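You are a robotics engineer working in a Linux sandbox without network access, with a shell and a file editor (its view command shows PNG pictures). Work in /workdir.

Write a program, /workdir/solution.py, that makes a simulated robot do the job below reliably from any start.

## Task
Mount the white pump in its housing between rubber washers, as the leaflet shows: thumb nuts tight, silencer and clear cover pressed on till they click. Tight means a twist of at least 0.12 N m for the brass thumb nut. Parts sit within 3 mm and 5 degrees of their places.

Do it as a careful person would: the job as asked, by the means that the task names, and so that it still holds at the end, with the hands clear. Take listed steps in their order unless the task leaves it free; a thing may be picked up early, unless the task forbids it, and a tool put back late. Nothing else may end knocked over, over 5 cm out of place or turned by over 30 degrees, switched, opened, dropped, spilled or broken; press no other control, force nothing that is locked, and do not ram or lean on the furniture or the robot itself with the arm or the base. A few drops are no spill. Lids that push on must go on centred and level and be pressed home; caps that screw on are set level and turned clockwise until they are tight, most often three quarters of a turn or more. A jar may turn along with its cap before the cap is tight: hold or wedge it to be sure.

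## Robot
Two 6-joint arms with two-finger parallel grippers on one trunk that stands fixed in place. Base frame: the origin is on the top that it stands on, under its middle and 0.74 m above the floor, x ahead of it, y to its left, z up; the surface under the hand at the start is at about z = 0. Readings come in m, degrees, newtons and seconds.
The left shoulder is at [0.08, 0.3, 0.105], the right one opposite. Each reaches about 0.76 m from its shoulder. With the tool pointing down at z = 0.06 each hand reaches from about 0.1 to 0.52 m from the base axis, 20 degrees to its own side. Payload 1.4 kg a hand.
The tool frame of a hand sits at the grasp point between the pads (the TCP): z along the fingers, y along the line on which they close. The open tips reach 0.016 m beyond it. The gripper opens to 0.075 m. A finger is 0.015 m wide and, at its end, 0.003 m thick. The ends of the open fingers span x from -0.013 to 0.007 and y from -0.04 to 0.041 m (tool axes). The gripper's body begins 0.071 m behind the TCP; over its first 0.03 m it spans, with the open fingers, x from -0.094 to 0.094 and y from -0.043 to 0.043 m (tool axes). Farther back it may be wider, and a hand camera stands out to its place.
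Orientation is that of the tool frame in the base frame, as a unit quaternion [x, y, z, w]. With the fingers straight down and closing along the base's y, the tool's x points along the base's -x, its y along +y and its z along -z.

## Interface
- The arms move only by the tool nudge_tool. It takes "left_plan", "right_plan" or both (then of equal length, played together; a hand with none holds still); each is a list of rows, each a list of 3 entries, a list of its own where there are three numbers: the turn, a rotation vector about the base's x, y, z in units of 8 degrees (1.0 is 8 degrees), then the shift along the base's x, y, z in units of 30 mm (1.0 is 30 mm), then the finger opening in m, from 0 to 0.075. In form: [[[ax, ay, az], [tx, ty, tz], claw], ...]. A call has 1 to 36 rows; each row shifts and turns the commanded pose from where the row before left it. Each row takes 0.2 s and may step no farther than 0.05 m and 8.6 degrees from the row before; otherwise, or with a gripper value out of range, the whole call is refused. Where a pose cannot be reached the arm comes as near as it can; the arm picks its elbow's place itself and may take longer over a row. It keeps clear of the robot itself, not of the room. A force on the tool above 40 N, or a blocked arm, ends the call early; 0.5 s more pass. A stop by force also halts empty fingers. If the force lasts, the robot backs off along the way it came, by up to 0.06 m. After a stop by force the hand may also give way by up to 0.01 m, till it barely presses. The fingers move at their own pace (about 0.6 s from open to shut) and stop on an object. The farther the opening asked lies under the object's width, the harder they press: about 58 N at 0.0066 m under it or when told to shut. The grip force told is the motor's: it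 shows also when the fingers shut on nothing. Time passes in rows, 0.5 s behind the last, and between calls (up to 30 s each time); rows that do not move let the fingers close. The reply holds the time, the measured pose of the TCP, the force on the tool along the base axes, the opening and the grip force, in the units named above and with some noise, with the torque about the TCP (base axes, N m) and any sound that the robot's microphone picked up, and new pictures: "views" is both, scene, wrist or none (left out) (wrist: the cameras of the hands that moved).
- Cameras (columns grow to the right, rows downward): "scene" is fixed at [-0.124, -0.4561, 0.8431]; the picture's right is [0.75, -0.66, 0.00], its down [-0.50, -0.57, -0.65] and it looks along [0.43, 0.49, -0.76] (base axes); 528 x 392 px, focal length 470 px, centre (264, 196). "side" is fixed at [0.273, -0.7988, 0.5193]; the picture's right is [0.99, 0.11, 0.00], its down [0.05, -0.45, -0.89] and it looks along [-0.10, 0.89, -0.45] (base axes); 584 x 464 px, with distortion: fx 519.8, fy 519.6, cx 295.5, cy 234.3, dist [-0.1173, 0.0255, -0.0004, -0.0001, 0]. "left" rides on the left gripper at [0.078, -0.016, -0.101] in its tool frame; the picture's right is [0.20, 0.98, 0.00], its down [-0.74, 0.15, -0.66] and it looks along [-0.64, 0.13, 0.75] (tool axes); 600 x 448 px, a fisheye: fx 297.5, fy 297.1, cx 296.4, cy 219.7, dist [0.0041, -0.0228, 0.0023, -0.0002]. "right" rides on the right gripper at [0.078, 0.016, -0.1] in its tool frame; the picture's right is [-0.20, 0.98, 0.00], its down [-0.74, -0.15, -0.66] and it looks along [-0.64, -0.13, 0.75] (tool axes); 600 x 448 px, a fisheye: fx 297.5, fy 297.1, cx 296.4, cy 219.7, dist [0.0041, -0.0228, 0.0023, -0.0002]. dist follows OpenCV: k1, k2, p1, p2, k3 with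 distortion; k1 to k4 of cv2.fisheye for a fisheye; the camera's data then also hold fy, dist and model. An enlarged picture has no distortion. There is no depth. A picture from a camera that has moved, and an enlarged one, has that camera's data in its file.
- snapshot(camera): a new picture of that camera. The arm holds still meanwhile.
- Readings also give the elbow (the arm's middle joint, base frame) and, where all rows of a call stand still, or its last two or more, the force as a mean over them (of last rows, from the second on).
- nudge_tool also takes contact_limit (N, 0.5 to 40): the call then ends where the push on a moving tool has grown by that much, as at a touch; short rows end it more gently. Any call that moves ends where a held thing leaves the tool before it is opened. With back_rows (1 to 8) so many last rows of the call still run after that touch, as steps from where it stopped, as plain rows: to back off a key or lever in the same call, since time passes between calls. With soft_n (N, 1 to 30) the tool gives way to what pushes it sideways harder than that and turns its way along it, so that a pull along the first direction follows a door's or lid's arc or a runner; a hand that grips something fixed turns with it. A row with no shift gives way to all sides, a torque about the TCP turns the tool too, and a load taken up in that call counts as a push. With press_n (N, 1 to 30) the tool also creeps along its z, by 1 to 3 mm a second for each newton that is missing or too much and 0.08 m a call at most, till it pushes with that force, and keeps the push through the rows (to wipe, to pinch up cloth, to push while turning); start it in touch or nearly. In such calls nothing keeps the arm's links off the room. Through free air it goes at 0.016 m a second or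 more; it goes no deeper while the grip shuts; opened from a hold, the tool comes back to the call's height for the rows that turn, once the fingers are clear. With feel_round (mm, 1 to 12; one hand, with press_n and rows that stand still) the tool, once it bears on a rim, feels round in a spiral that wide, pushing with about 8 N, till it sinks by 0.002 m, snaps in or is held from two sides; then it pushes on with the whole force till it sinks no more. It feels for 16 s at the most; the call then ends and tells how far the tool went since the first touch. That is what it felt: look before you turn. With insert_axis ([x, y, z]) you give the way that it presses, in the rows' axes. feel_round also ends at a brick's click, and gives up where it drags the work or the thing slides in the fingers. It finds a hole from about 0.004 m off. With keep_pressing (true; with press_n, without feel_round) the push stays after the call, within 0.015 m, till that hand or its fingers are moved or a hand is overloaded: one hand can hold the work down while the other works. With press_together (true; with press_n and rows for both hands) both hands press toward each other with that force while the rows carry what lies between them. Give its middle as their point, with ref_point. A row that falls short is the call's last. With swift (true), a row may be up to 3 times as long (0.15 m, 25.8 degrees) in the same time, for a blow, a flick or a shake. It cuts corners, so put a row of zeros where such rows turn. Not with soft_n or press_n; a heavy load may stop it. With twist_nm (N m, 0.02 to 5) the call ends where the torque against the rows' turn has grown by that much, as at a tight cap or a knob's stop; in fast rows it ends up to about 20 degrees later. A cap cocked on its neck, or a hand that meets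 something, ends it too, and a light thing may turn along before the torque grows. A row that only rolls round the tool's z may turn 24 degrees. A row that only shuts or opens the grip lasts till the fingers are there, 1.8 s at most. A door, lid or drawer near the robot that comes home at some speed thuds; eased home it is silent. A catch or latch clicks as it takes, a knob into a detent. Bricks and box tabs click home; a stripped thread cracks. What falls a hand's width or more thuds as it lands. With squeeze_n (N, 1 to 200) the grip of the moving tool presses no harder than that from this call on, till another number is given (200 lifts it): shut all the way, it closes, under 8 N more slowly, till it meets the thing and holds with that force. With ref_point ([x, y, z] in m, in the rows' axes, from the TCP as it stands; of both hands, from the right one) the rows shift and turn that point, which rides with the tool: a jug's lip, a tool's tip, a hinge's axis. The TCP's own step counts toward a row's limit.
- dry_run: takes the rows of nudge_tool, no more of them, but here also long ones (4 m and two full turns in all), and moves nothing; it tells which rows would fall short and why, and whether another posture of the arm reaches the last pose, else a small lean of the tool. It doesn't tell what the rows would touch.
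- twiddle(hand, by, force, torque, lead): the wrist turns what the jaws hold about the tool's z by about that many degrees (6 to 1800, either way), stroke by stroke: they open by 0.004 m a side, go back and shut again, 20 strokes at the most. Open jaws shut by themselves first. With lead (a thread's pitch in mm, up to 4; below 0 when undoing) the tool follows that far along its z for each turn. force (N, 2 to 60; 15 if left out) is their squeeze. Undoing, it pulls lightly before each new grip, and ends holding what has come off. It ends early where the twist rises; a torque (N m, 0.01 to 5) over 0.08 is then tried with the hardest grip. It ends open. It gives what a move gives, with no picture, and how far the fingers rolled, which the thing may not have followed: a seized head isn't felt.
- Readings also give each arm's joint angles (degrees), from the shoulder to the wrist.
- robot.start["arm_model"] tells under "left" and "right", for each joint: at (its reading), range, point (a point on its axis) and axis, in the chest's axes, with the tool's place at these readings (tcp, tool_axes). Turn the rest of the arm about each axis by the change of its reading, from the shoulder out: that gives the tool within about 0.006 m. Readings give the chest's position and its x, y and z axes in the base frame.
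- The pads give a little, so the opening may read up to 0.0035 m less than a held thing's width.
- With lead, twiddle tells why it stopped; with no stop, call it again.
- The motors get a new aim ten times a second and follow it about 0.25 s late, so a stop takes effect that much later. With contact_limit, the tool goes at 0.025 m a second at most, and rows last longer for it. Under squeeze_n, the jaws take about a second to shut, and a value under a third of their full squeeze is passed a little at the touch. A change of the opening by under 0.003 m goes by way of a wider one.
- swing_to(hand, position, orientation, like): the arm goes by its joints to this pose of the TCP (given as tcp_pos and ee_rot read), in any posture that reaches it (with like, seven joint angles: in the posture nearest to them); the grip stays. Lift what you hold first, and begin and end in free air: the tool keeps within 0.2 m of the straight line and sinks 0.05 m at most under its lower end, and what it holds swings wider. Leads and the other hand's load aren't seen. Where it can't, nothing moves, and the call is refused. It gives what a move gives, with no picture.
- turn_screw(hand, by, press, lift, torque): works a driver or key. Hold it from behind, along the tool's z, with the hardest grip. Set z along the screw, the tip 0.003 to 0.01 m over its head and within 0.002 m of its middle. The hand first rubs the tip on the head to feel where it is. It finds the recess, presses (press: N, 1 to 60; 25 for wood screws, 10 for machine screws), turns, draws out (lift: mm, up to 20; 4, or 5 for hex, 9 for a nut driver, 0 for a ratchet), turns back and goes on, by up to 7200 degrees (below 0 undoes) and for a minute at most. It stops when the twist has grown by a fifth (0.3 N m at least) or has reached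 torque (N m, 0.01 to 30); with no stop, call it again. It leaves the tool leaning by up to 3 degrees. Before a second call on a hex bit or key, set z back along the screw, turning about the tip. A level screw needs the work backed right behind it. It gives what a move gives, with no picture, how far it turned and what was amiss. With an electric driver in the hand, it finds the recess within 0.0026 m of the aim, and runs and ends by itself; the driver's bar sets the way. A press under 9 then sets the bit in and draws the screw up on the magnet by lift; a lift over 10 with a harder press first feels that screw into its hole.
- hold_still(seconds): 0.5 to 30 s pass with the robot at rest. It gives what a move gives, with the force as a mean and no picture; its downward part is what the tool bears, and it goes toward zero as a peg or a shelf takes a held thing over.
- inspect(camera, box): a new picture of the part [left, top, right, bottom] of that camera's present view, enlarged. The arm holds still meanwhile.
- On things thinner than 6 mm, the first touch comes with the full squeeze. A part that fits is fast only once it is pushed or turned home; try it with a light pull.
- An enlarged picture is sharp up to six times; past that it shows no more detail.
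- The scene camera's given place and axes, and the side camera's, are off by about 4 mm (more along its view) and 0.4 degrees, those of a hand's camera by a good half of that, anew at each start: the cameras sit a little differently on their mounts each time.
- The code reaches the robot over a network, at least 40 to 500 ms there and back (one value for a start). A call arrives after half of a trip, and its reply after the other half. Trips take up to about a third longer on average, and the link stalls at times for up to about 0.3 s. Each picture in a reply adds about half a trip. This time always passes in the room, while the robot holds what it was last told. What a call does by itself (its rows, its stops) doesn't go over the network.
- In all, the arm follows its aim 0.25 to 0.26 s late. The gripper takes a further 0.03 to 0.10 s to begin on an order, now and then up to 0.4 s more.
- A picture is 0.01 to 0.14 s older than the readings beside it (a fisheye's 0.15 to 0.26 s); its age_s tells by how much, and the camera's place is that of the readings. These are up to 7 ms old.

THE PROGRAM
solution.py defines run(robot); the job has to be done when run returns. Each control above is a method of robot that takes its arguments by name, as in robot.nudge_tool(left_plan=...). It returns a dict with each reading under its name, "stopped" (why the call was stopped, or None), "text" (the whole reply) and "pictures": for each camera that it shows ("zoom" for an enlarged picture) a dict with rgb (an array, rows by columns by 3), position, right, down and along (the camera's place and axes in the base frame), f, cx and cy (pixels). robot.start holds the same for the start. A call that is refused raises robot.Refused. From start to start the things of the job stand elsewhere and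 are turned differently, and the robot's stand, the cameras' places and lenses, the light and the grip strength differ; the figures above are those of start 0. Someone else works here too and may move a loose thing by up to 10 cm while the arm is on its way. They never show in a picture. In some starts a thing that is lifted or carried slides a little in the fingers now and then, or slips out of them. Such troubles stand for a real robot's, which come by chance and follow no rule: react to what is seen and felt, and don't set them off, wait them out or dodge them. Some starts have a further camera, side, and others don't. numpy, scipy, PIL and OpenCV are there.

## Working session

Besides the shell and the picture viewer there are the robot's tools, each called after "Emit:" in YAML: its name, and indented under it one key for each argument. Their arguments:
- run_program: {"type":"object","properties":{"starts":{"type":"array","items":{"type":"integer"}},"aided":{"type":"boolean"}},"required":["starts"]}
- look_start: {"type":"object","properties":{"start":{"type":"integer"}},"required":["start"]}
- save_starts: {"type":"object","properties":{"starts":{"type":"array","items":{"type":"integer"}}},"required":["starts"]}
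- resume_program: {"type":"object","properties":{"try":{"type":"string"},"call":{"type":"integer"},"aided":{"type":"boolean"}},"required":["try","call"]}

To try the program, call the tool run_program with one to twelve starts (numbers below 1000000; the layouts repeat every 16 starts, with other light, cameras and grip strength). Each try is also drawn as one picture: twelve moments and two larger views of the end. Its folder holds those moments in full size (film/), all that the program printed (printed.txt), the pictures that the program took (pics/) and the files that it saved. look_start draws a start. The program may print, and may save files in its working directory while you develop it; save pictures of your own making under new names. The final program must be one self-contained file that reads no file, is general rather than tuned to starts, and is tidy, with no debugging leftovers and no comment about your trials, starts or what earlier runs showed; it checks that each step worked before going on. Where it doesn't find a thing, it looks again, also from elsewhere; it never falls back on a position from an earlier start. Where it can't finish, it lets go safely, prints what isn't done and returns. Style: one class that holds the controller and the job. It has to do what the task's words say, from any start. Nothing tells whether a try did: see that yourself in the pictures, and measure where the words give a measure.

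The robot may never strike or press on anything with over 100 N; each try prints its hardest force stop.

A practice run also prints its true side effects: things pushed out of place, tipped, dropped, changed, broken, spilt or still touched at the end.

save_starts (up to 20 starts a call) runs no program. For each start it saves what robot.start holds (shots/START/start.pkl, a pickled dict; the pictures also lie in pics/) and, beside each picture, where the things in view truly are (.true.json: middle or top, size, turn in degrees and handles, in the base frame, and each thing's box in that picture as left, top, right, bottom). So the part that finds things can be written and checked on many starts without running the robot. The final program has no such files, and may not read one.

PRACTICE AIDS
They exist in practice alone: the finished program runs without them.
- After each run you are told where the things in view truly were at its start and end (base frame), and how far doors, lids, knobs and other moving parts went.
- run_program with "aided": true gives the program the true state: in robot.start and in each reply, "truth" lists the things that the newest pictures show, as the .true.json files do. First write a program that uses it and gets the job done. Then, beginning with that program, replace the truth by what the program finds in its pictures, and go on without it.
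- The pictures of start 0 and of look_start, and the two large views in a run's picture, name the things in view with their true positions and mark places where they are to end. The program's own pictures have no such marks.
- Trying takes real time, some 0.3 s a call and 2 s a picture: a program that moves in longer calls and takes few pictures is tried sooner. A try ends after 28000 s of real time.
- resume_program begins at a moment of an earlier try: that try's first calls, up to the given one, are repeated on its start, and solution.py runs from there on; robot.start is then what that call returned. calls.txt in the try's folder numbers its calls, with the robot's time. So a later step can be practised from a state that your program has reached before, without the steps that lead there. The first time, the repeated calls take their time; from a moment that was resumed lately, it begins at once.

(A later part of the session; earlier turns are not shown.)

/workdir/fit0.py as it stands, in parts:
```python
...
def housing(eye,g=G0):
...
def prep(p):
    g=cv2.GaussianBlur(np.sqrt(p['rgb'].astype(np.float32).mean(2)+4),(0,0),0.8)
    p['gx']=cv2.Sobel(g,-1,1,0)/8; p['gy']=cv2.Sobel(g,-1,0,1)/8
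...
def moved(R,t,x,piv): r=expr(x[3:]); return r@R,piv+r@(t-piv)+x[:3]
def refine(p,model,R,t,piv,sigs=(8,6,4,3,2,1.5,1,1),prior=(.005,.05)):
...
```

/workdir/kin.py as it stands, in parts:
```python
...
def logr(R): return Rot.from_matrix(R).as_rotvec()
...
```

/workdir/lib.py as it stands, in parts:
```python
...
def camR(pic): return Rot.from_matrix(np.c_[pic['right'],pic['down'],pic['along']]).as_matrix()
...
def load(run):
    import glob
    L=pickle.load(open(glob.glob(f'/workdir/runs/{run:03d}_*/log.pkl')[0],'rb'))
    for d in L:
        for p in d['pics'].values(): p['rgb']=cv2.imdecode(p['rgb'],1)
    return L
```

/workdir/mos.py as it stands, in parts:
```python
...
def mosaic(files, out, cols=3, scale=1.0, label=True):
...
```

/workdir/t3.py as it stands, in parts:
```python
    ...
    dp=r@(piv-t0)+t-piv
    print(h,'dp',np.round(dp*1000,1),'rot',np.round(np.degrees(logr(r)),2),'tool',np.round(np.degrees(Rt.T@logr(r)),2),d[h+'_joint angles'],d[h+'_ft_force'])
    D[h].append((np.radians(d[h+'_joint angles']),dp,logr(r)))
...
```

View /workdir/tmp/m.png

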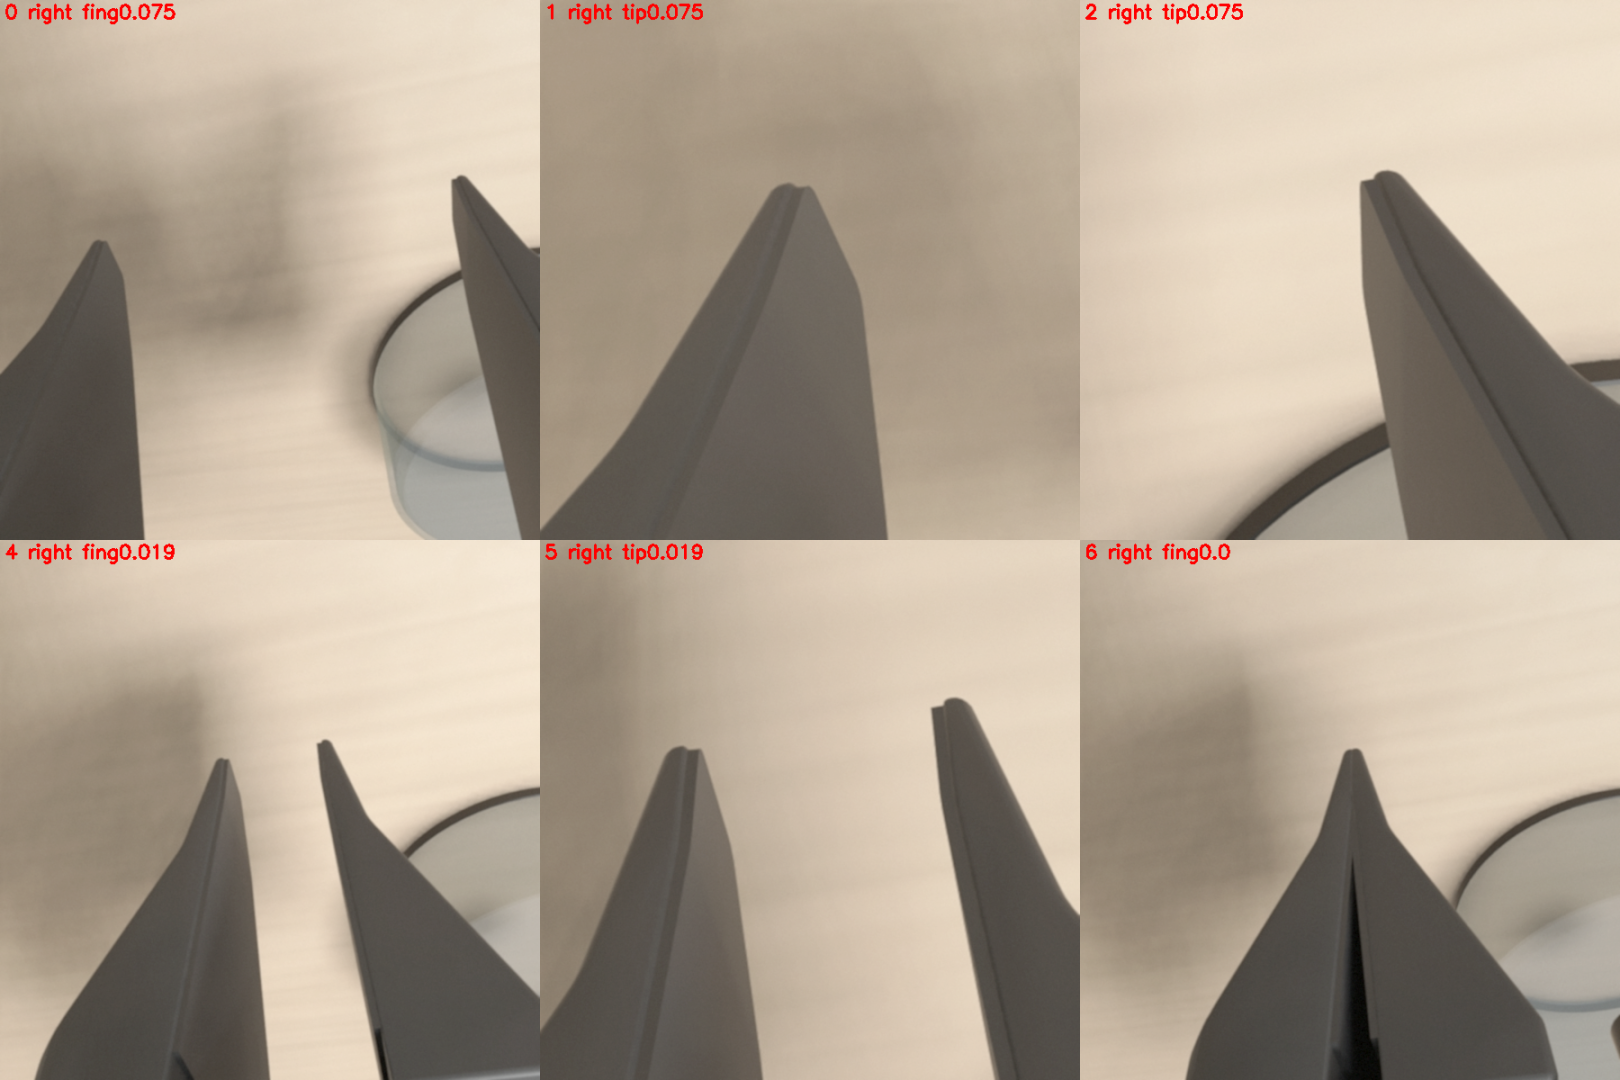

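View /workdir/tmp/m2.png

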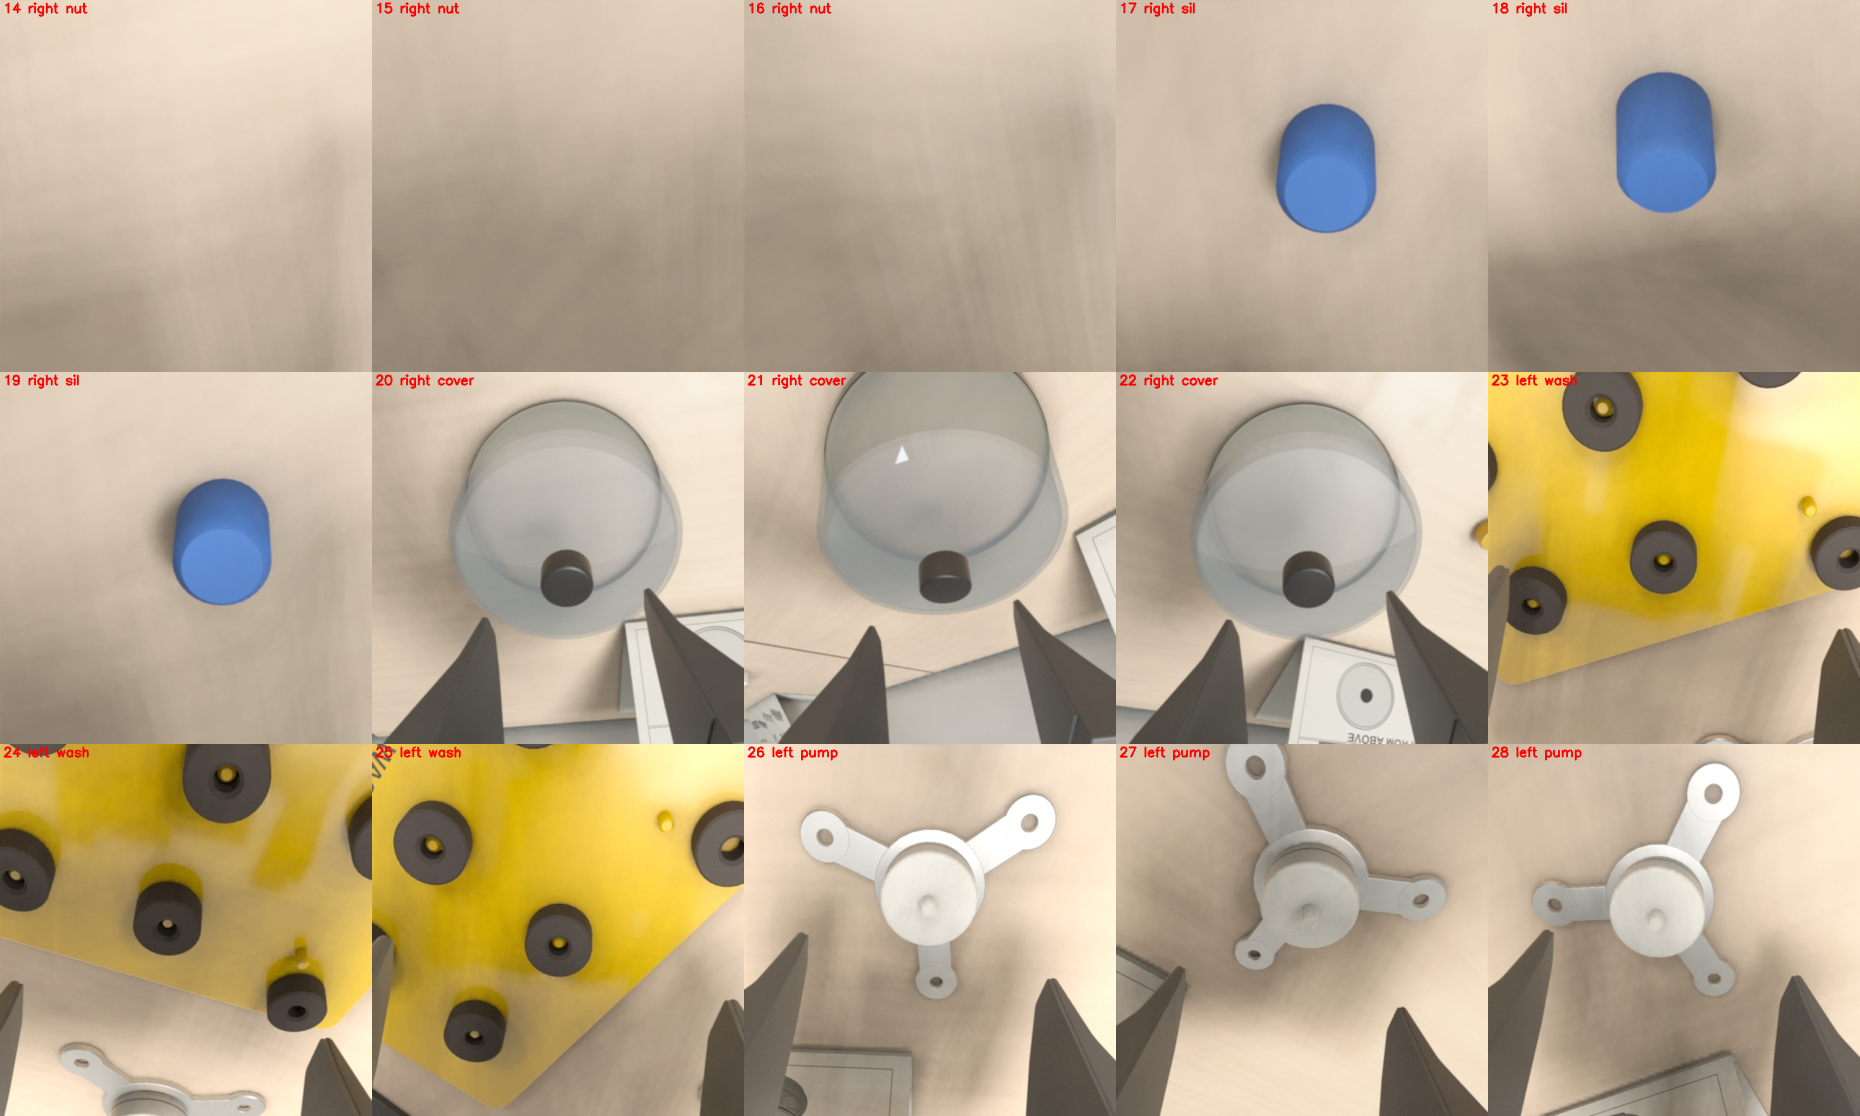

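```bash
cd /workdir; cat > t4.py <<'EOF'
from ba import *
L=load(7); Z=[d for d in L if d['tag']=='back']
g,_=pickle.load(open('tmp/poses6b.pkl','rb')); H=np.array([.32,-.02,0])
for d in Z:
    p=d['pics']['zoom']; prep(p); h='right'; R0=camR(p); t0=p['position']-H; piv=np.array(d[h+'_tcp_pos'])-H
    R,t=moved(R0,t0,np.r_[.0044,-.0105,-.006,np.radians([-2.9,1.1,0])],piv)
    R,t,s,_=refine(p,lambda e:housing(e,g),R,t,piv,(4,3,2,1.5,1,1))
    r=R@R0.T; dp=r@(piv-t0)+t-piv
    print(round(s,2),'dp',np.round(dp*1000,2),'rot',np.round(np.degrees(logr(r)),2),d[h+'_ft_force'])
Z=[d for d in L if 'zoom' in d['pics']]
for i in (0,1,2,3,4,5,6): print(i,Z[i]['right_grip_width'],Z[i]['pics']['zoom']['f'])
# triangulate finger points (display px of the 0.9 mosaic)
def ray(i,u):
    d=Z[i]; p=d['pics']['zoom']; Rt=Rot.from_quat(d['right_ee_rot']).as_matrix(); u=np.array(u)/0.9
    return Rt.T@(p['position']-d['right_tcp_pos']),Rt.T@camR(p)@[(u[0]+.5-p['cx'])/p['f'],(u[1]+.5-p['cy'])/p['f'],1],d['right_grip_width']
def tri(name,obs):
    A=[];b=[]
    for i,u,s in obs:
        o,v,w=ray(i,u); M=np.array([1,s,1]); o=(o-[0,s*w/2,0]); v=v/np.linalg.norm(v); Pm=np.eye(3)-np.outer(v,v)
        A.append(np.c_[Pm*M,-Pm[:,1]]); b.append(Pm@o)
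    A=np.vstack(A); b=np.concatenate(b); x=np.linalg.lstsq(A,b,rcond=None)[0]; print(name,np.round(x*1000,2),np.round(np.abs(A@x-b).max()*1000,2))
tri('near pad corner',[(1,(271,187),-1),(2,(281,182),1),(5,(161,209),-1),(5,(392,168),1)])
tri('far pad corner',[(1,(321,290),-1),(2,(283,292),1),(5,(193,320),-1),(5,(402,275),1)])
tri('knee',[(1,(88,430),-1),(2,(489,366),1),(5,(43,433),-1),(5,(526,360),1),(6,(240,294),-1),(6,(309,288),1)])
tri('shoulder',[(4,(55,492),-1),(6,(130,490),-1),(6,(463,478),1)])
tri('padedge far',[(0,(145,540),-1),(0,(521,540),1)])
EOF
python3 t4.py
```

```text
0.79 dp [  4.91 -11.43  -5.65] rot [-2.95  1.26 -0.01] [2.6, 1.6, 1.5]
0.8 dp [  4.97 -11.07  -5.34] rot [-2.94  1.21 -0.01] [-2.7, -2.8, -1.6]
0.78 dp [  3.86 -10.03  -5.55] rot [-2.99  1.2   0.23] [-1.1, -1.9, -1.2]
0.8 dp [  5.11 -11.35  -5.28] rot [-2.97  1.2   0.01] [-0.4, -1.4, -0.9]
0.8 dp [  5.02 -11.3   -5.53] rot [-2.93  1.22  0.02] [1.4, 0.8, 0.7]
0.79 dp [  4.7  -10.87  -5.51] rot [-2.95  1.19  0.06] [-2.3, -1.2, -2.0]
0.79 dp [  4.48 -10.69  -5.48] rot [-2.98  1.24  0.1 ] [1.9, 2.0, 1.7]
0.8 dp [  4.47 -10.88  -5.51] rot [-2.95  1.2   0.07] [-1.1, -1.9, -0.8]
0.78 dp [  3.88 -10.25  -5.5 ] rot [-3.    1.16  0.18] [-0.9, -0.1, 0.3]
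0.81 dp [  4.96 -11.17  -5.51] rot [-2.97  1.23 -0.01] [0.9, 0.9, 0.6]
0.79 dp [  4.82 -11.22  -5.5 ] rot [-2.97  1.22  0.  ] [2.1, 0.6, 2.5]
0.79 dp [  5.3  -11.03  -5.81] rot [-2.9   1.17 -0.  ] [-1.5, -1.5, -1.8]
0 0.075 702.0
1 0.075 2044.1
2 0.075 1870.4
3 0.0449 702.0
4 0.019 702.0
5 0.019 1849.8
6 0.0 702.0
near pad corner [ 5.67  0.05 12.8  -1.67] 0.24
far pad corner [-3.82 -0.52 11.12 -1.72] 0.57
knee [  7.49   6.54 -15.59  -2.49] 0.62
shoulder [ 28.2   15.08 -68.    -8.59] 1.46
padedge far [  78.38  -37.5  -101.31  -16.69] 0.0
```

```bash
cd /workdir
python3 - <<'EOF'
from lib import *; from mos import mosaic
L=load(7); Z=[d for d in L if 'zoom' in d['pics']]
def crop(i,x,y,w,g=0.6):
    im=(255*(Z[i]['pics']['zoom']['rgb'][y:y+w,x:x+w,::-1]/255.)**g).astype(np.uint8); return cv2.resize(im,(540,540),interpolation=cv2.INTER_CUBIC)
mosaic([crop(23,205,225,160),crop(23,120,0,160),crop(24,195,200,160),crop(27,180,110,260,1.3),crop(28,150,130,260,1.8),crop(21,240,250,160)],'tmp/m.png',3,1)
for i in (17,20,23,24,26,27): print(i,Z[i]['pics']['zoom']['f'])
EOF
```

```text
17 1631.8
20 463.1
23 969.6
24 877.2
26 705.3
27 624.9
```

View /workdir/tmp/m.png

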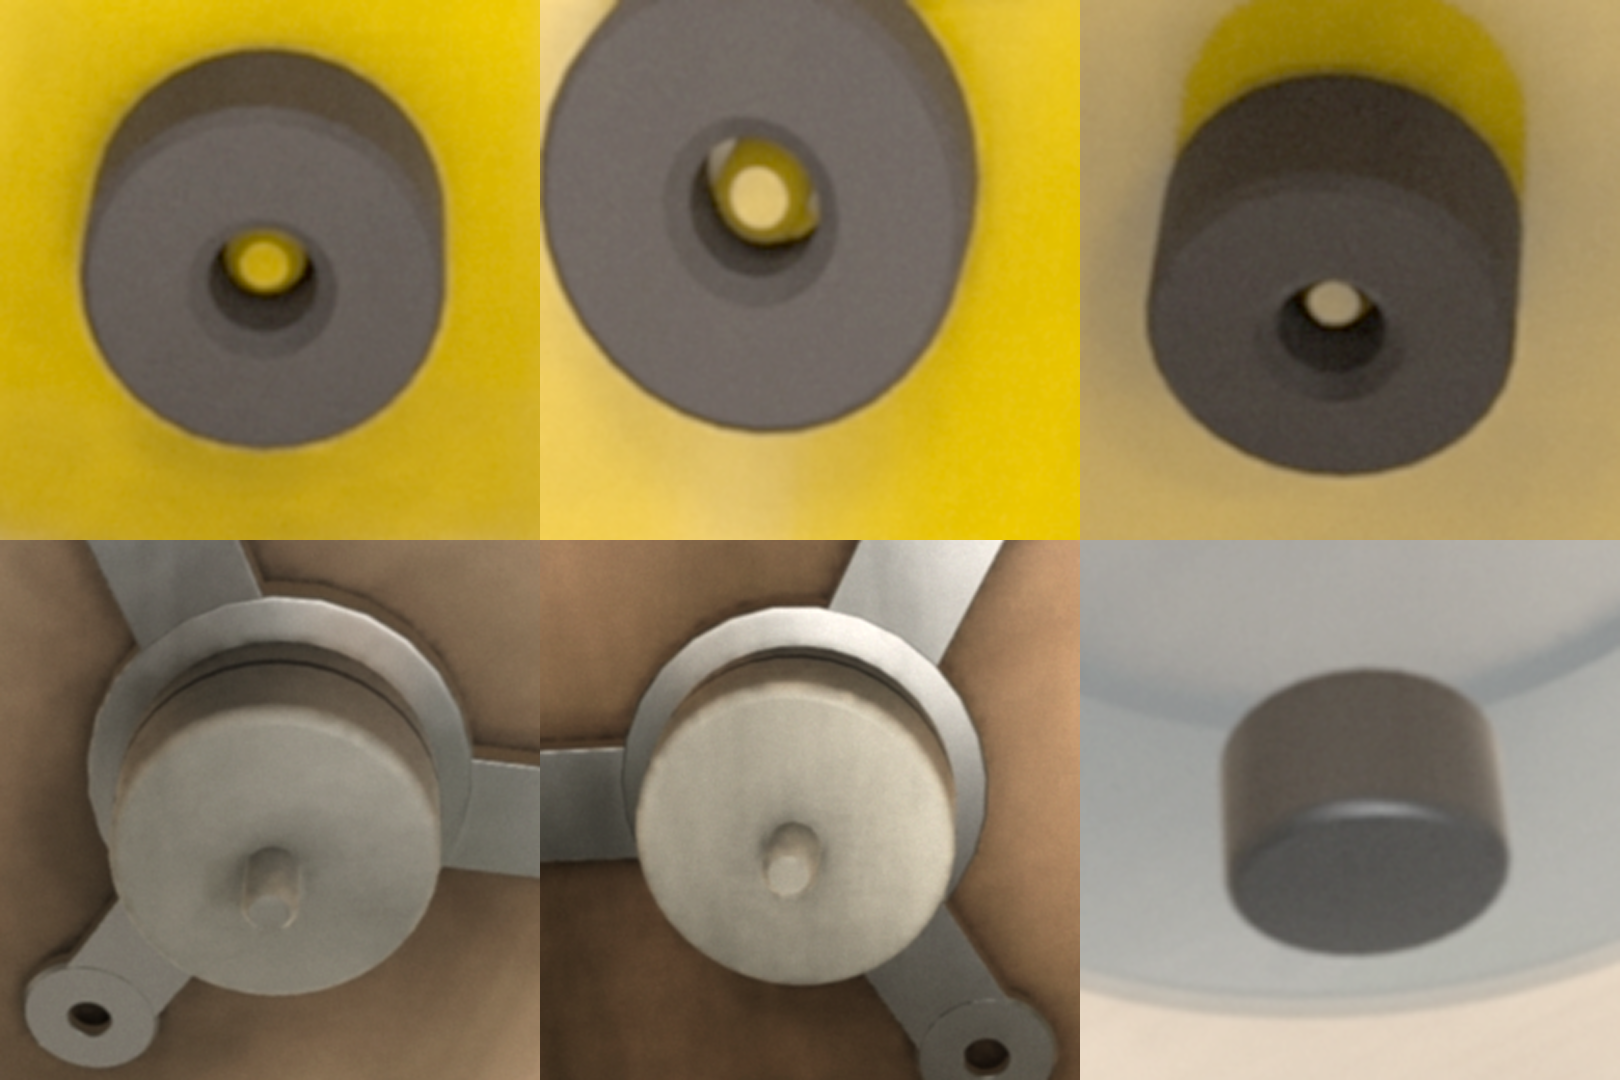

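```bash
cd /workdir; mkdir -p src; cat > src/a_geom.py <<'EOF'


# ---------------------------------------------------------------- rigid motions
def turn(vector):
    """Rotation matrix of a rotation vector."""
    return cv2.Rodrigues(np.array(vector, float))[0]


def turn_vector(matrix):
    return Rotation.from_matrix(matrix).as_rotvec()


def frame(position=(0, 0, 0), rotation=np.eye(3)):
    pose = np.eye(4)
    pose[:3, :3], pose[:3, 3] = rotation, position
    return pose


def upright(position, yaw=0.0):
    return frame(position, turn(UP * yaw))


def carry(pose, points):
    return np.asarray(points) @ pose[:3, :3].T + pose[:3, 3]


def nudged(pose, step):
    """The pose shifted by step[:3] and turned by step[3:] about its own origin."""
    return frame(pose[:3, 3] + step[:3], turn(step[3:]) @ pose[:3, :3])


def step_between(start, end):
    return np.r_[end[:3, 3] - start[:3, 3], turn_vector(end[:3, :3] @ start[:3, :3].T)]


def raised(pose, height):
    return frame(UP * height) @ pose


def lean_of(pose):
    """Angle between a pose's z axis and the vertical."""
    return np.arccos(min(1.0, abs(pose[2, 2])))


def spread(shift, angle):
    """Covariance of a pose step from standard deviations (one value or three) in m and radians."""
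    return np.diag(np.r_[np.broadcast_to(shift, 3), np.broadcast_to(angle, 3)] ** 2)


def heading(angle):
    return np.stack([np.cos(angle), np.sin(angle), np.zeros_like(angle)], -1)
EOF
cat > src/c_vision.py <<'EOF'


# ---------------------------------------------------------------- pictures
def camera_pose(picture):
    axes = np.c_[picture["right"], picture["down"], picture["along"]]
    return frame(picture["position"], Rotation.from_matrix(axes).as_matrix())


def pixels(picture, points):
    """Where points, given in the camera's frame, fall in a picture."""
    flat = points[..., :2] / np.maximum(points[..., 2:], 1e-4)
    if picture.get("model"):
        radius = norm(flat, axis=-1, keepdims=True) + 1e-9
        k = picture["dist"]
        if picture["model"] == "fisheye":
            angle = np.arctan(radius)
            flat = flat / radius * angle * np.polyval([k[3], k[2], k[1], k[0], 1], angle ** 2)
        else:
            flat = flat * np.polyval([k[4], k[1], k[0], 1], np.minimum(radius, 1.2) ** 2)
    return flat * [picture["f"], picture.get("fy", picture["f"])] + [picture["cx"] - 0.5, picture["cy"] - 0.5]


def sample(image, spots):
    """The image's values at an array of pixel positions; zero outside it."""
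    flat = np.clip(spots, -99, 9999).reshape(-1, 2).astype(np.float32)
    padded = np.pad(flat, ((0, -len(flat) % 1024), (0, 0))).reshape(-1, 1024, 2)
    values = cv2.remap(image, padded, None, cv2.INTER_LINEAR)
    return values.reshape(-1, *image.shape[2:])[:len(flat)].reshape(*spots.shape[:-1], *image.shape[2:])


def edge_view(picture, blockers=(), blur=1.0):
    """The picture with its colour gradients, blanked where convex blockers (camera frame) hide the scene."""
    smooth = cv2.GaussianBlur(picture["rgb"].astype(np.float32), (0, 0), blur)
    hidden = np.zeros(smooth.shape[:2], np.uint8)
    for points in blockers:
        corners = np.clip(pixels(picture, points), -9999, 9999).astype(np.int32)
        cv2.fillConvexPoly(hidden, cv2.convexHull(corners), 1)
    free = 1.0 - cv2.dilate(hidden, np.ones((5, 5), np.uint8)).astype(np.float32)
    gain = (free / np.sqrt(cv2.GaussianBlur(smooth.mean(2), (0, 0), 8) + 10) * blur / 16)[..., None]
    return dict(picture, free=free, gx=cv2.Sobel(smooth, -1, 1, 0) * gain, gy=cv2.Sobel(smooth, -1, 0, 1) * gain)


def drawn(view, outline, pose):
    """The outline samples that a model at this pose (camera frame) shows, with their pixels and outward normals."""
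    rows = outline(inv(pose)[:3, 3])
    rows = rows[(rows[:, 10] > 0) & (carry(pose, rows[:, :3])[:, 2] > 0.02)]
    spots, along, outward = (pixels(view, carry(pose, rows[:, :3] + 1e-4 * way))
                             for way in (0, rows[:, 3:6], rows[:, 6:9]))
    normals = (along - spots)[:, ::-1] * [-1, 1]
    normals /= norm(normals, axis=1, keepdims=True) + 1e-12
    normals *= np.sign((normals * (outward - spots)).sum(1, keepdims=True) + 1e-12)
    return rows, spots, normals


def edge_strength(view, spots, normals, polarity):
    """Gradient across the outline at spots (samples x trials), and how surely that is an edge along the outline."""
    gx, gy = sample(view["gx"], spots), sample(view["gy"], spots)
    nx, ny, polarity = normals[:, :1, None], normals[:, 1:, None], polarity[:, None]
    across, along = gx * nx + gy * ny, gx * ny - gy * nx
    strength = np.sqrt((across ** 2).mean(2)) * (across.sum(2) * polarity >= 0)
    clean = np.maximum(strength - 2 * np.sqrt((along ** 2).mean(2)), 0)
    return strength, clean ** 2 / (clean ** 2 + EDGE_CONTRAST ** 2)


def edge_candidates(view, rows, spots, normals, reach):
    """Offsets along each sample's normal at which the picture has an edge, and their weights."""
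    offsets = np.arange(-reach, reach + 1.0)
    strength, sure = edge_strength(view, spots[:, None] + offsets[:, None] * normals[:, None], normals, rows[:, 9])
    before, here, after = strength[:, :-2], strength[:, 1:-1], strength[:, 2:]
    peak = (here > before) & (here >= after)
    finer = np.where(peak, 0.5 * (before - after) / np.minimum(before - 2 * here + after, -1e-9), 0)
    return offsets[1:-1] + finer, peak * sure[:, 1:-1] * (1 + here)


def fit_outline(view, outline, pose_of, prior, step=np.zeros(6), widths=(4, 3, 2, 1.5, 1, 1)):
    """Finds the step for which a model at pose_of(step) (camera frame) lies on the picture's edges.

    prior is the step's covariance. Returns the step, the picture's information about it, the share of the
    outline in view that met an edge, and the share of the outline that is in view.
    """
    stiffness = inv(prior)
    for width in widths:
        rows, spots, normals = drawn(view, outline, pose_of(step))
        offsets, weights = edge_candidates(view, rows, spots, normals, int(3 * width + 2))
        slopes = np.stack([((pixels(view, carry(pose_of(step + 1e-5 * e), rows[:, :3])) - spots) * normals).sum(1)
                           for e in np.eye(6)], 1) / 1e-5
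        change = np.zeros(6)
        for _ in range(4):
            near = weights * np.exp(-0.5 * ((offsets - (slopes @ change)[:, None]) / width) ** 2)
            total = near.sum(1)
            trust = total / (total + 0.2) * rows[:, 10]
            weighted = slopes.T * trust / (2 * width) ** 2
            information = weighted @ slopes
            pull = weighted @ ((near * offsets).sum(1) / (total + 1e-9))
            change = np.linalg.solve(information + stiffness, pull - stiffness @ step)
        step = step + change
    in_view = (sample(view["free"], spots) * rows[:, 10]).sum()
    return SimpleNamespace(step=step, information=information, score=trust.sum() / (in_view + 5),
                           shown=in_view / (rows[:, 10].sum() + 1e-9))


def scan_outline(view, outline, pose, shifts):
    """How well the outline meets the picture's edges for each shift (camera frame) of a model at pose."""
    rows, _, normals = drawn(view, outline, pose)
    keep = slice(None, None, 1 + len(rows) // 160)
    rows, normals = rows[keep], normals[keep]
    spots = pixels(view, carry(pose, rows[:, :3])[:, None] + shifts)
    return rows[:, 10] @ edge_strength(view, spots, normals, rows[:, 9])[1] / (rows[:, 10].sum() + 1e-9)
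EOF
cat > src/b_models.py <<'EOF'


# ---------------------------------------------------------------- outlines
# An outline maps the eye's place in a thing's own frame to rows of: a point on an edge, the edge's direction,
# the outward direction, the polarity (+1 if it is brighter outside, -1 if darker, 0 if unknown) and a weight.
def edge_rows(points, along, outward, polarity=0, weight=1.0):
    rows = np.empty((len(points), 11))
    rows[:, :3], rows[:, 3:6], rows[:, 6:9], rows[:, 9], rows[:, 10] = points, along, outward, polarity, weight
    return rows


def segment(start, end, outward, count, polarity=0):
    start, end = np.array(start, float), np.array(end, float)
    return edge_rows(start + np.linspace(0.06, 0.94, count)[:, None] * (end - start), end - start, outward, polarity)


def ring(eye, centre, radius, count, polarity=0, side=0):
    """A level circle; side is +1 for the half nearest to the eye and -1 for the far half."""
    outward = heading((np.arange(count) + 0.5) * 2 * np.pi / count)
    points = centre + radius * outward
    return edge_rows(points, np.cross(UP, outward), outward, polarity, side * ((eye - points) * outward).sum(1) >= 0)


def flanks(eye, foot, radius, height, count, polarity=0):
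    """The two straight sides of an upright cylinder."""
    toward = (eye - foot)[:2]
    aside = np.arccos(min(1.0, radius / (norm(toward) + 1e-9)))
    sides = heading(np.arctan2(toward[1], toward[0]) + np.array([-aside, aside]))
    return np.vstack([segment(foot + radius * way, foot + radius * way + UP * height, way, count, polarity)
                      for way in sides])


def lathe(eye, profile, count, polarity=0):
    """Edges of a turned body whose profile of (radius, height) runs from its foot up, inward and down its bore."""
    profile = np.array(profile)
    outward = heading((np.arange(count) + 0.5) * 2 * np.pi / count)
    runs = np.diff(profile, axis=0)
    faces = [rise * outward - widening * UP for widening, rise in runs]
    rows = []
    for i, (radius, height) in enumerate(profile[1:-1]):
        points = radius * outward + UP * height
        below, above = (((eye - points) * face).sum(1) > 0 for face in faces[i:i + 2])
        bore = runs[i + 1, 1] < 0
        rim = (below != above) & ~bore
        rows.append(edge_rows(points, np.cross(UP, outward), outward, polarity * rim,
                              np.where(rim, 1.0, (below | above) * (0.5 if bore else 0.25))))
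        if abs(runs[i + 1, 0]) < 1e-9 and not bore:
            rows.append(flanks(eye, UP * height, radius, runs[i + 1, 1], count // 8, polarity))
    return np.vstack(rows)


def unhidden(eye, rows, cylinders):
    """Takes the weight off the rows that upright cylinders (x, y, radius, bottom, top) hide from the eye."""
    rays = eye - rows[:, :3]
    for x, y, radius, bottom, top in cylinders:
        low, high = (np.clip((z - rows[:, 2]) / rays[:, 2], 0, 1) for z in (bottom, top))
        offset = rows[:, :2] - [x, y]
        nearest = np.clip(-(offset * rays[:, :2]).sum(1) / ((rays[:, :2] ** 2).sum(1) + 1e-12), low, high)
        rows[:, 10] *= (high <= low + 1e-4) | (norm(offset + nearest[:, None] * rays[:, :2], axis=1) > radius)
    return rows
EOF
cat > src/head.py <<'EOF'
from types import SimpleNamespace

import cv2
import numpy as np
from numpy.linalg import inv, norm
from scipy.spatial.transform import Rotation

MM = 0.001
DEG = np.pi / 180
UP = np.array([0.0, 0.0, 1.0])
EDGE_CONTRAST = 0.07
EOF
cat > dv.py <<'EOF'
# dev: vision core + shape bundle adjustment
for f in ('head','a_geom','b_models','c_vision'): exec(open(f'/workdir/src/{f}.py').read())
from lib import load; from mos import mosaic
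import pickle
def draw(view,outline,pose,sc=1.,gam=.6,im=None,col=(0,0,255)):
    if im is None: im=cv2.resize((255*(view['rgb'][:,:,::-1]/255.)**gam).astype(np.uint8),None,fx=sc,fy=sc,interpolation=cv2.INTER_CUBIC)
    rows,sp,n=drawn(view,outline,pose)
    for u in np.clip(sp,-999,9999): cv2.circle(im,tuple(np.round(((u+.5)*sc-.5)*16).astype(int)),14,col,-1,cv2.LINE_AA,4)
    return im
def cropfit(view,outline,pose,size=500,gam=.6):
    sp=drawn(view,outline,pose)[1]; lo,hi=sp.min(0),sp.max(0); c=(lo+hi)/2; w=(hi-lo).max()*.58; sc=size/2/w
    im=draw(view,outline,pose,sc,gam); return cv2.getRectSubPix(im,(size,size),tuple(map(float,c*sc)))
def bundle(views,poses,models,g,free,widths,priors,gp=.002):
    g=dict(g); nf=len(free); poses=list(poses); p0=list(poses)
    if not isinstance(models,list): models=[models]*len(views)
    if not isinstance(priors,list): priors=[priors]*len(views)
    for sg in widths:
        data=[]
        for v,T,model in zip(views,poses,models):
            eye=inv(T)[:3,3]; A=model(eye,g); ok=(A[:,10]>0)&(carry(T,A[:,:3])[:,2]>.02)
            rows,u,n=drawn(v,lambda e:model(e,g),T); off,q=edge_candidates(v,rows,u,n,int(3*sg+2))
            J=[((pixels(v,carry(T@nudged(np.eye(4),1e-5*e),rows[:,:3]))-u)*n).sum(1)/1e-5 for e in np.eye(6)]
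            J+=[((pixels(v,carry(T,model(eye,{**g,k:g[k]+1e-5})[ok,:3]))-u)*n).sum(1)/1e-5 for k in free]
            data.append((np.stack(J,1),off,q,rows[:,10],sample(v['free'],u)))
        N=6*len(views)+nf; x=np.zeros(N)
        for _ in range(4):
            A=np.zeros((N,N)); b=np.zeros(N); sc=[]
            for i,(J,off,q,wt,fr) in enumerate(data):
                ix=np.r_[6*i:6*i+6,N-nf:N]
                w=q*np.exp(-.5*((off-(J@x[ix])[:,None])/sg)**2); W=w.sum(1); y=(w*off).sum(1)/(W+1e-9); c=W/(W+.2)*wt
                A[np.ix_(ix,ix)]+=J.T@(J*c[:,None])/sg**2; b[ix]+=J.T@(c*y)/sg**2; sc.append(c.sum()/(wt*fr).sum())
                K=inv(priors[i]); A[6*i:6*i+6,6*i:6*i+6]+=K; b[6*i:6*i+6]-=K@step_between(np.eye(4),inv(p0[i])@poses[i])
            A[N-nf:,N-nf:]+=np.eye(nf)/gp**2; x=np.linalg.solve(A,b)
        poses=[T@nudged(np.eye(4),x[6*i:6*i+6]) for i,T in enumerate(poses)]
        for k,v in zip(free,x[N-nf:]): g[k]+=v
    sd=np.sqrt(np.diag(inv(A)))[N-nf:]
    print(np.round(sc,2),' '.join(f'{k}={g[k]*1000:.2f}±{s*1000:.2f}' for k,s in zip(free,sd)))
    return g,poses
def tool_pose(d,h): return frame(d[h+'_tcp_pos'],Rotation.from_quat(d[h+'_ee_rot']).as_matrix())
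EOF
cat > t5.py <<'EOF'
from dv import *
L=load(7); Z=[d for d in L if 'zoom' in d['pics']]
ERR={'right':np.r_[.004,-.008,-.005,np.radians([-1.2,2.8,0])],'left':np.r_[.002,.009,-.003,np.radians([1.2,3.2,4])]}
def start(i,model,g,P,yaws=(0,),rng=.02):
    d=Z[i]; h=d['cam']; p=d['pics']['zoom']; T=tool_pose(d,h); q=d[h+'_joint angles'][0]*DEG*(1 if h=='right' else -1)
    e=ERR[h].copy(); e[3:]=turn(UP*q)@e[3:]
    C=nudged(T,e)@inv(T)@camera_pose(p); v=edge_view(p); vb=edge_view(p,blur=2.5); out=lambda e:model(e,g)
    gr=np.stack(np.meshgrid(np.arange(-rng,rng,.001),np.arange(-rng,rng,.001),[0]),-1).reshape(-1,3); best=(-1,)
    for y in yaws:
        s=scan_outline(vb,out,inv(C)@upright(P,y),gr@C[:3,:3])
        if s.max()>best[0]: best=(s.max(),upright(P+gr[s.argmax()],y))
    f=fit_outline(v,out,lambda s:inv(C)@nudged(best[1],s),spread(.004,[.01,.01,.1]),widths=(8,6,4,3,2,1.5,1,1))
    print(i,round(best[0],2),round(f.score,2),np.round(nudged(best[1],f.step)[:3,3]*1000,1)); return v,inv(C)@nudged(best[1],f.step)
def wash(e,g): return lathe(e,[(0,0),(g['r']-g['c'],0),(g['r'],g['c']),(g['r'],g['h']-g['c']),(g['r']-g['c'],g['h']),(g['b']+g['d'],g['h']),(g['b'],g['h']-g['e']),(g['b'],0)],48,1)
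def sil(e,g): return lathe(e,[(0,0),(g['r'],0),(g['r'],g['h']-g['c']),(g['r']-g['d'],g['h']),(0,g['h'])],48)
def pump(e,g):
    rows=[]
    for a in (0,120*DEG,240*DEG):
        w=heading(np.array(a)); s=np.cross(UP,w); c=w*.043
        r=np.vstack([ring(e,c+UP*g['t'],g['er'],28)]); r[:,10]*=r[:,6:9]@w>-.6
        rows+=[r,ring(e,c+UP*g['t'],g['hr'],14)]+[segment(w*.02+k*s*g['w']+UP*g['ta'],w*.035+k*s*g['w']+UP*g['ta'],k*s,6) for k in(-1,1)]
    rows.append(ring(e,UP*g['td'],g['dr'],48))
    rows=unhidden(e,np.vstack(rows),[(0,0,.017,0,.018)])
    return np.vstack([rows,ring(e,UP*g['h'],g['r'],48,0,-1),ring(e,UP*g['h2'],g['r2'],48,0,1),flanks(e,UP*.004,g['r'],.012,4),flanks(e,UP*.018,g['nr'],.005,4),ring(e,UP*g['nh'],.002,12,0,-1)])
def cover(e,g):
    k=np.vstack([ring(e,UP*g['kb'],g['kr'],32,1,1),flanks(e,UP*.06,g['kr'],.01,6,1),ring(e,UP*g['kt'],g['kr']-.0005,32,1,-1)])
    return np.vstack([k,ring(e,UP*g['z'],g['r'],90,1,1),ring(e,UP*g['h'],g['tr'],90,1,-1),flanks(e,UP*.01,g['tr'],.04,8,1)])
ims=[]; pr=spread(.004,[.007,.007,.1])
g=dict(r=.0095,c=.0006,h=.009,b=.003,d=.0009,e=.0009); V=[start(i,wash,g,np.array(P)) for i,P in((23,[.327,.155,.005]),(24,[.327,.155,.005]),(25,[.327,.155,.005]),(23,[.286,.149,.005]),(25,[.333,.114,.005]))]
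g,ps=bundle([v[0] for v in V],[v[1] for v in V],wash,g,['c','h','b','d','e'],(1.5,1,1,1,1,1),pr); ims+=[cropfit(V[i][0],lambda e:wash(e,g),ps[i]) for i in(0,1)]
g=dict(r=.008,c=.001,d=.001,h=.016); V=[start(i,sil,g,np.array([.183,-.252,0])) for i in(17,18,19)]
g,ps=bundle([v[0] for v in V],[v[1] for v in V],sil,g,['c','h','d'],(2,1.5,1,1,1,1),pr); ims+=[cropfit(V[i][0],lambda e:sil(e,g),ps[i]) for i in(1,)]
g=dict(t=.0025,er=.0085,hr=.003,w=.0055,ta=.0025,td=.0025,dr=.019,h=.017,h2=.018,r2=.0152,r=.016,nr=.0025,nh=.024); V=[start(i,pump,g,np.array([.436,.198,0]),np.arange(-12,13,3)*DEG) for i in(26,27,28)]
g,ps=bundle([v[0] for v in V],[v[1] for v in V],pump,g,[k for k in g if k not in('t',)],(2,2,1.5,1.5,1,1,1,1),pr); ims+=[cropfit(V[i][0],lambda e:pump(e,g),ps[i],gam=1.2) for i in(1,2)]
g=dict(kb=.058,kr=.013,kt=.0715,z=.000,r=.0635,h=.057,tr=.0625); V=[start(i,cover,g,np.array([.414,-.275,0])) for i in(20,21,22)]
g,ps=bundle([v[0] for v in V],[v[1] for v in V],cover,g,[k for k in g if k not in('r','z')],(4,3,3,2,2,1.5,1.5,1,1,1,1),pr); ims+=[cropfit(V[i][0],lambda e:cover(e,g),ps[i],gam=1) for i in(1,)]
mosaic(ims,'tmp/m.png',3,1)
EOF
python3 t5.py
```

```text
23 0.94 0.75 [328.5 162.9   1.6]
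24 0.84 0.69 [327.7 161.5   4.4]
25 0.91 0.73 [331.2 162.7   2.6]
23 0.81 0.71 [286.7 157.4   0.7]
25 0.8 0.65 [3.369e+02 1.209e+02 1.000e-01]
[0.81 0.76 0.79 0.83 0.71] c=0.12±0.03 h=8.44±0.09 b=2.83±0.02 d=1.05±0.03 e=0.69±0.06
17 0.88 0.7 [ 187.1 -258.1   -3.8]
18 0.7 0.66 [ 184.9 -256.1   -3.8]
19 0.8 0.71 [ 187.1 -256.    -4.6]
[0.83 0.82 0.83] c=2.05±0.06 h=16.06±0.09 d=1.46±0.02
26 0.54 0.37 [430.3 209.   -0.9]
27 0.44 0.36 [428.7 203.4   4.1]
28 0.57 0.34 [433.5 207.8  -1.1]
[0.84 0.73 0.8 ] er=8.96±0.02 hr=3.03±0.02 w=6.92±0.03 ta=2.26±0.09 td=3.75±0.19 dr=17.97±0.05 h=15.96±0.13 h2=14.71±0.22 r2=17.57±0.06 r=17.76±0.04 nr=3.98±0.07 nh=24.74±0.26
20 0.64 0.45 [ 419.4 -281.    -5.3]
21 0.76 0.46 [ 419.8 -279.5   -1.1]
22 0.59 0.47 [ 418.4 -280.6   -5.8]
[0.75 0.79 0.73] kb=57.47±0.56 kr=13.73±0.05 kt=71.86±0.57 h=52.17±0.56 tr=63.25±0.10
```

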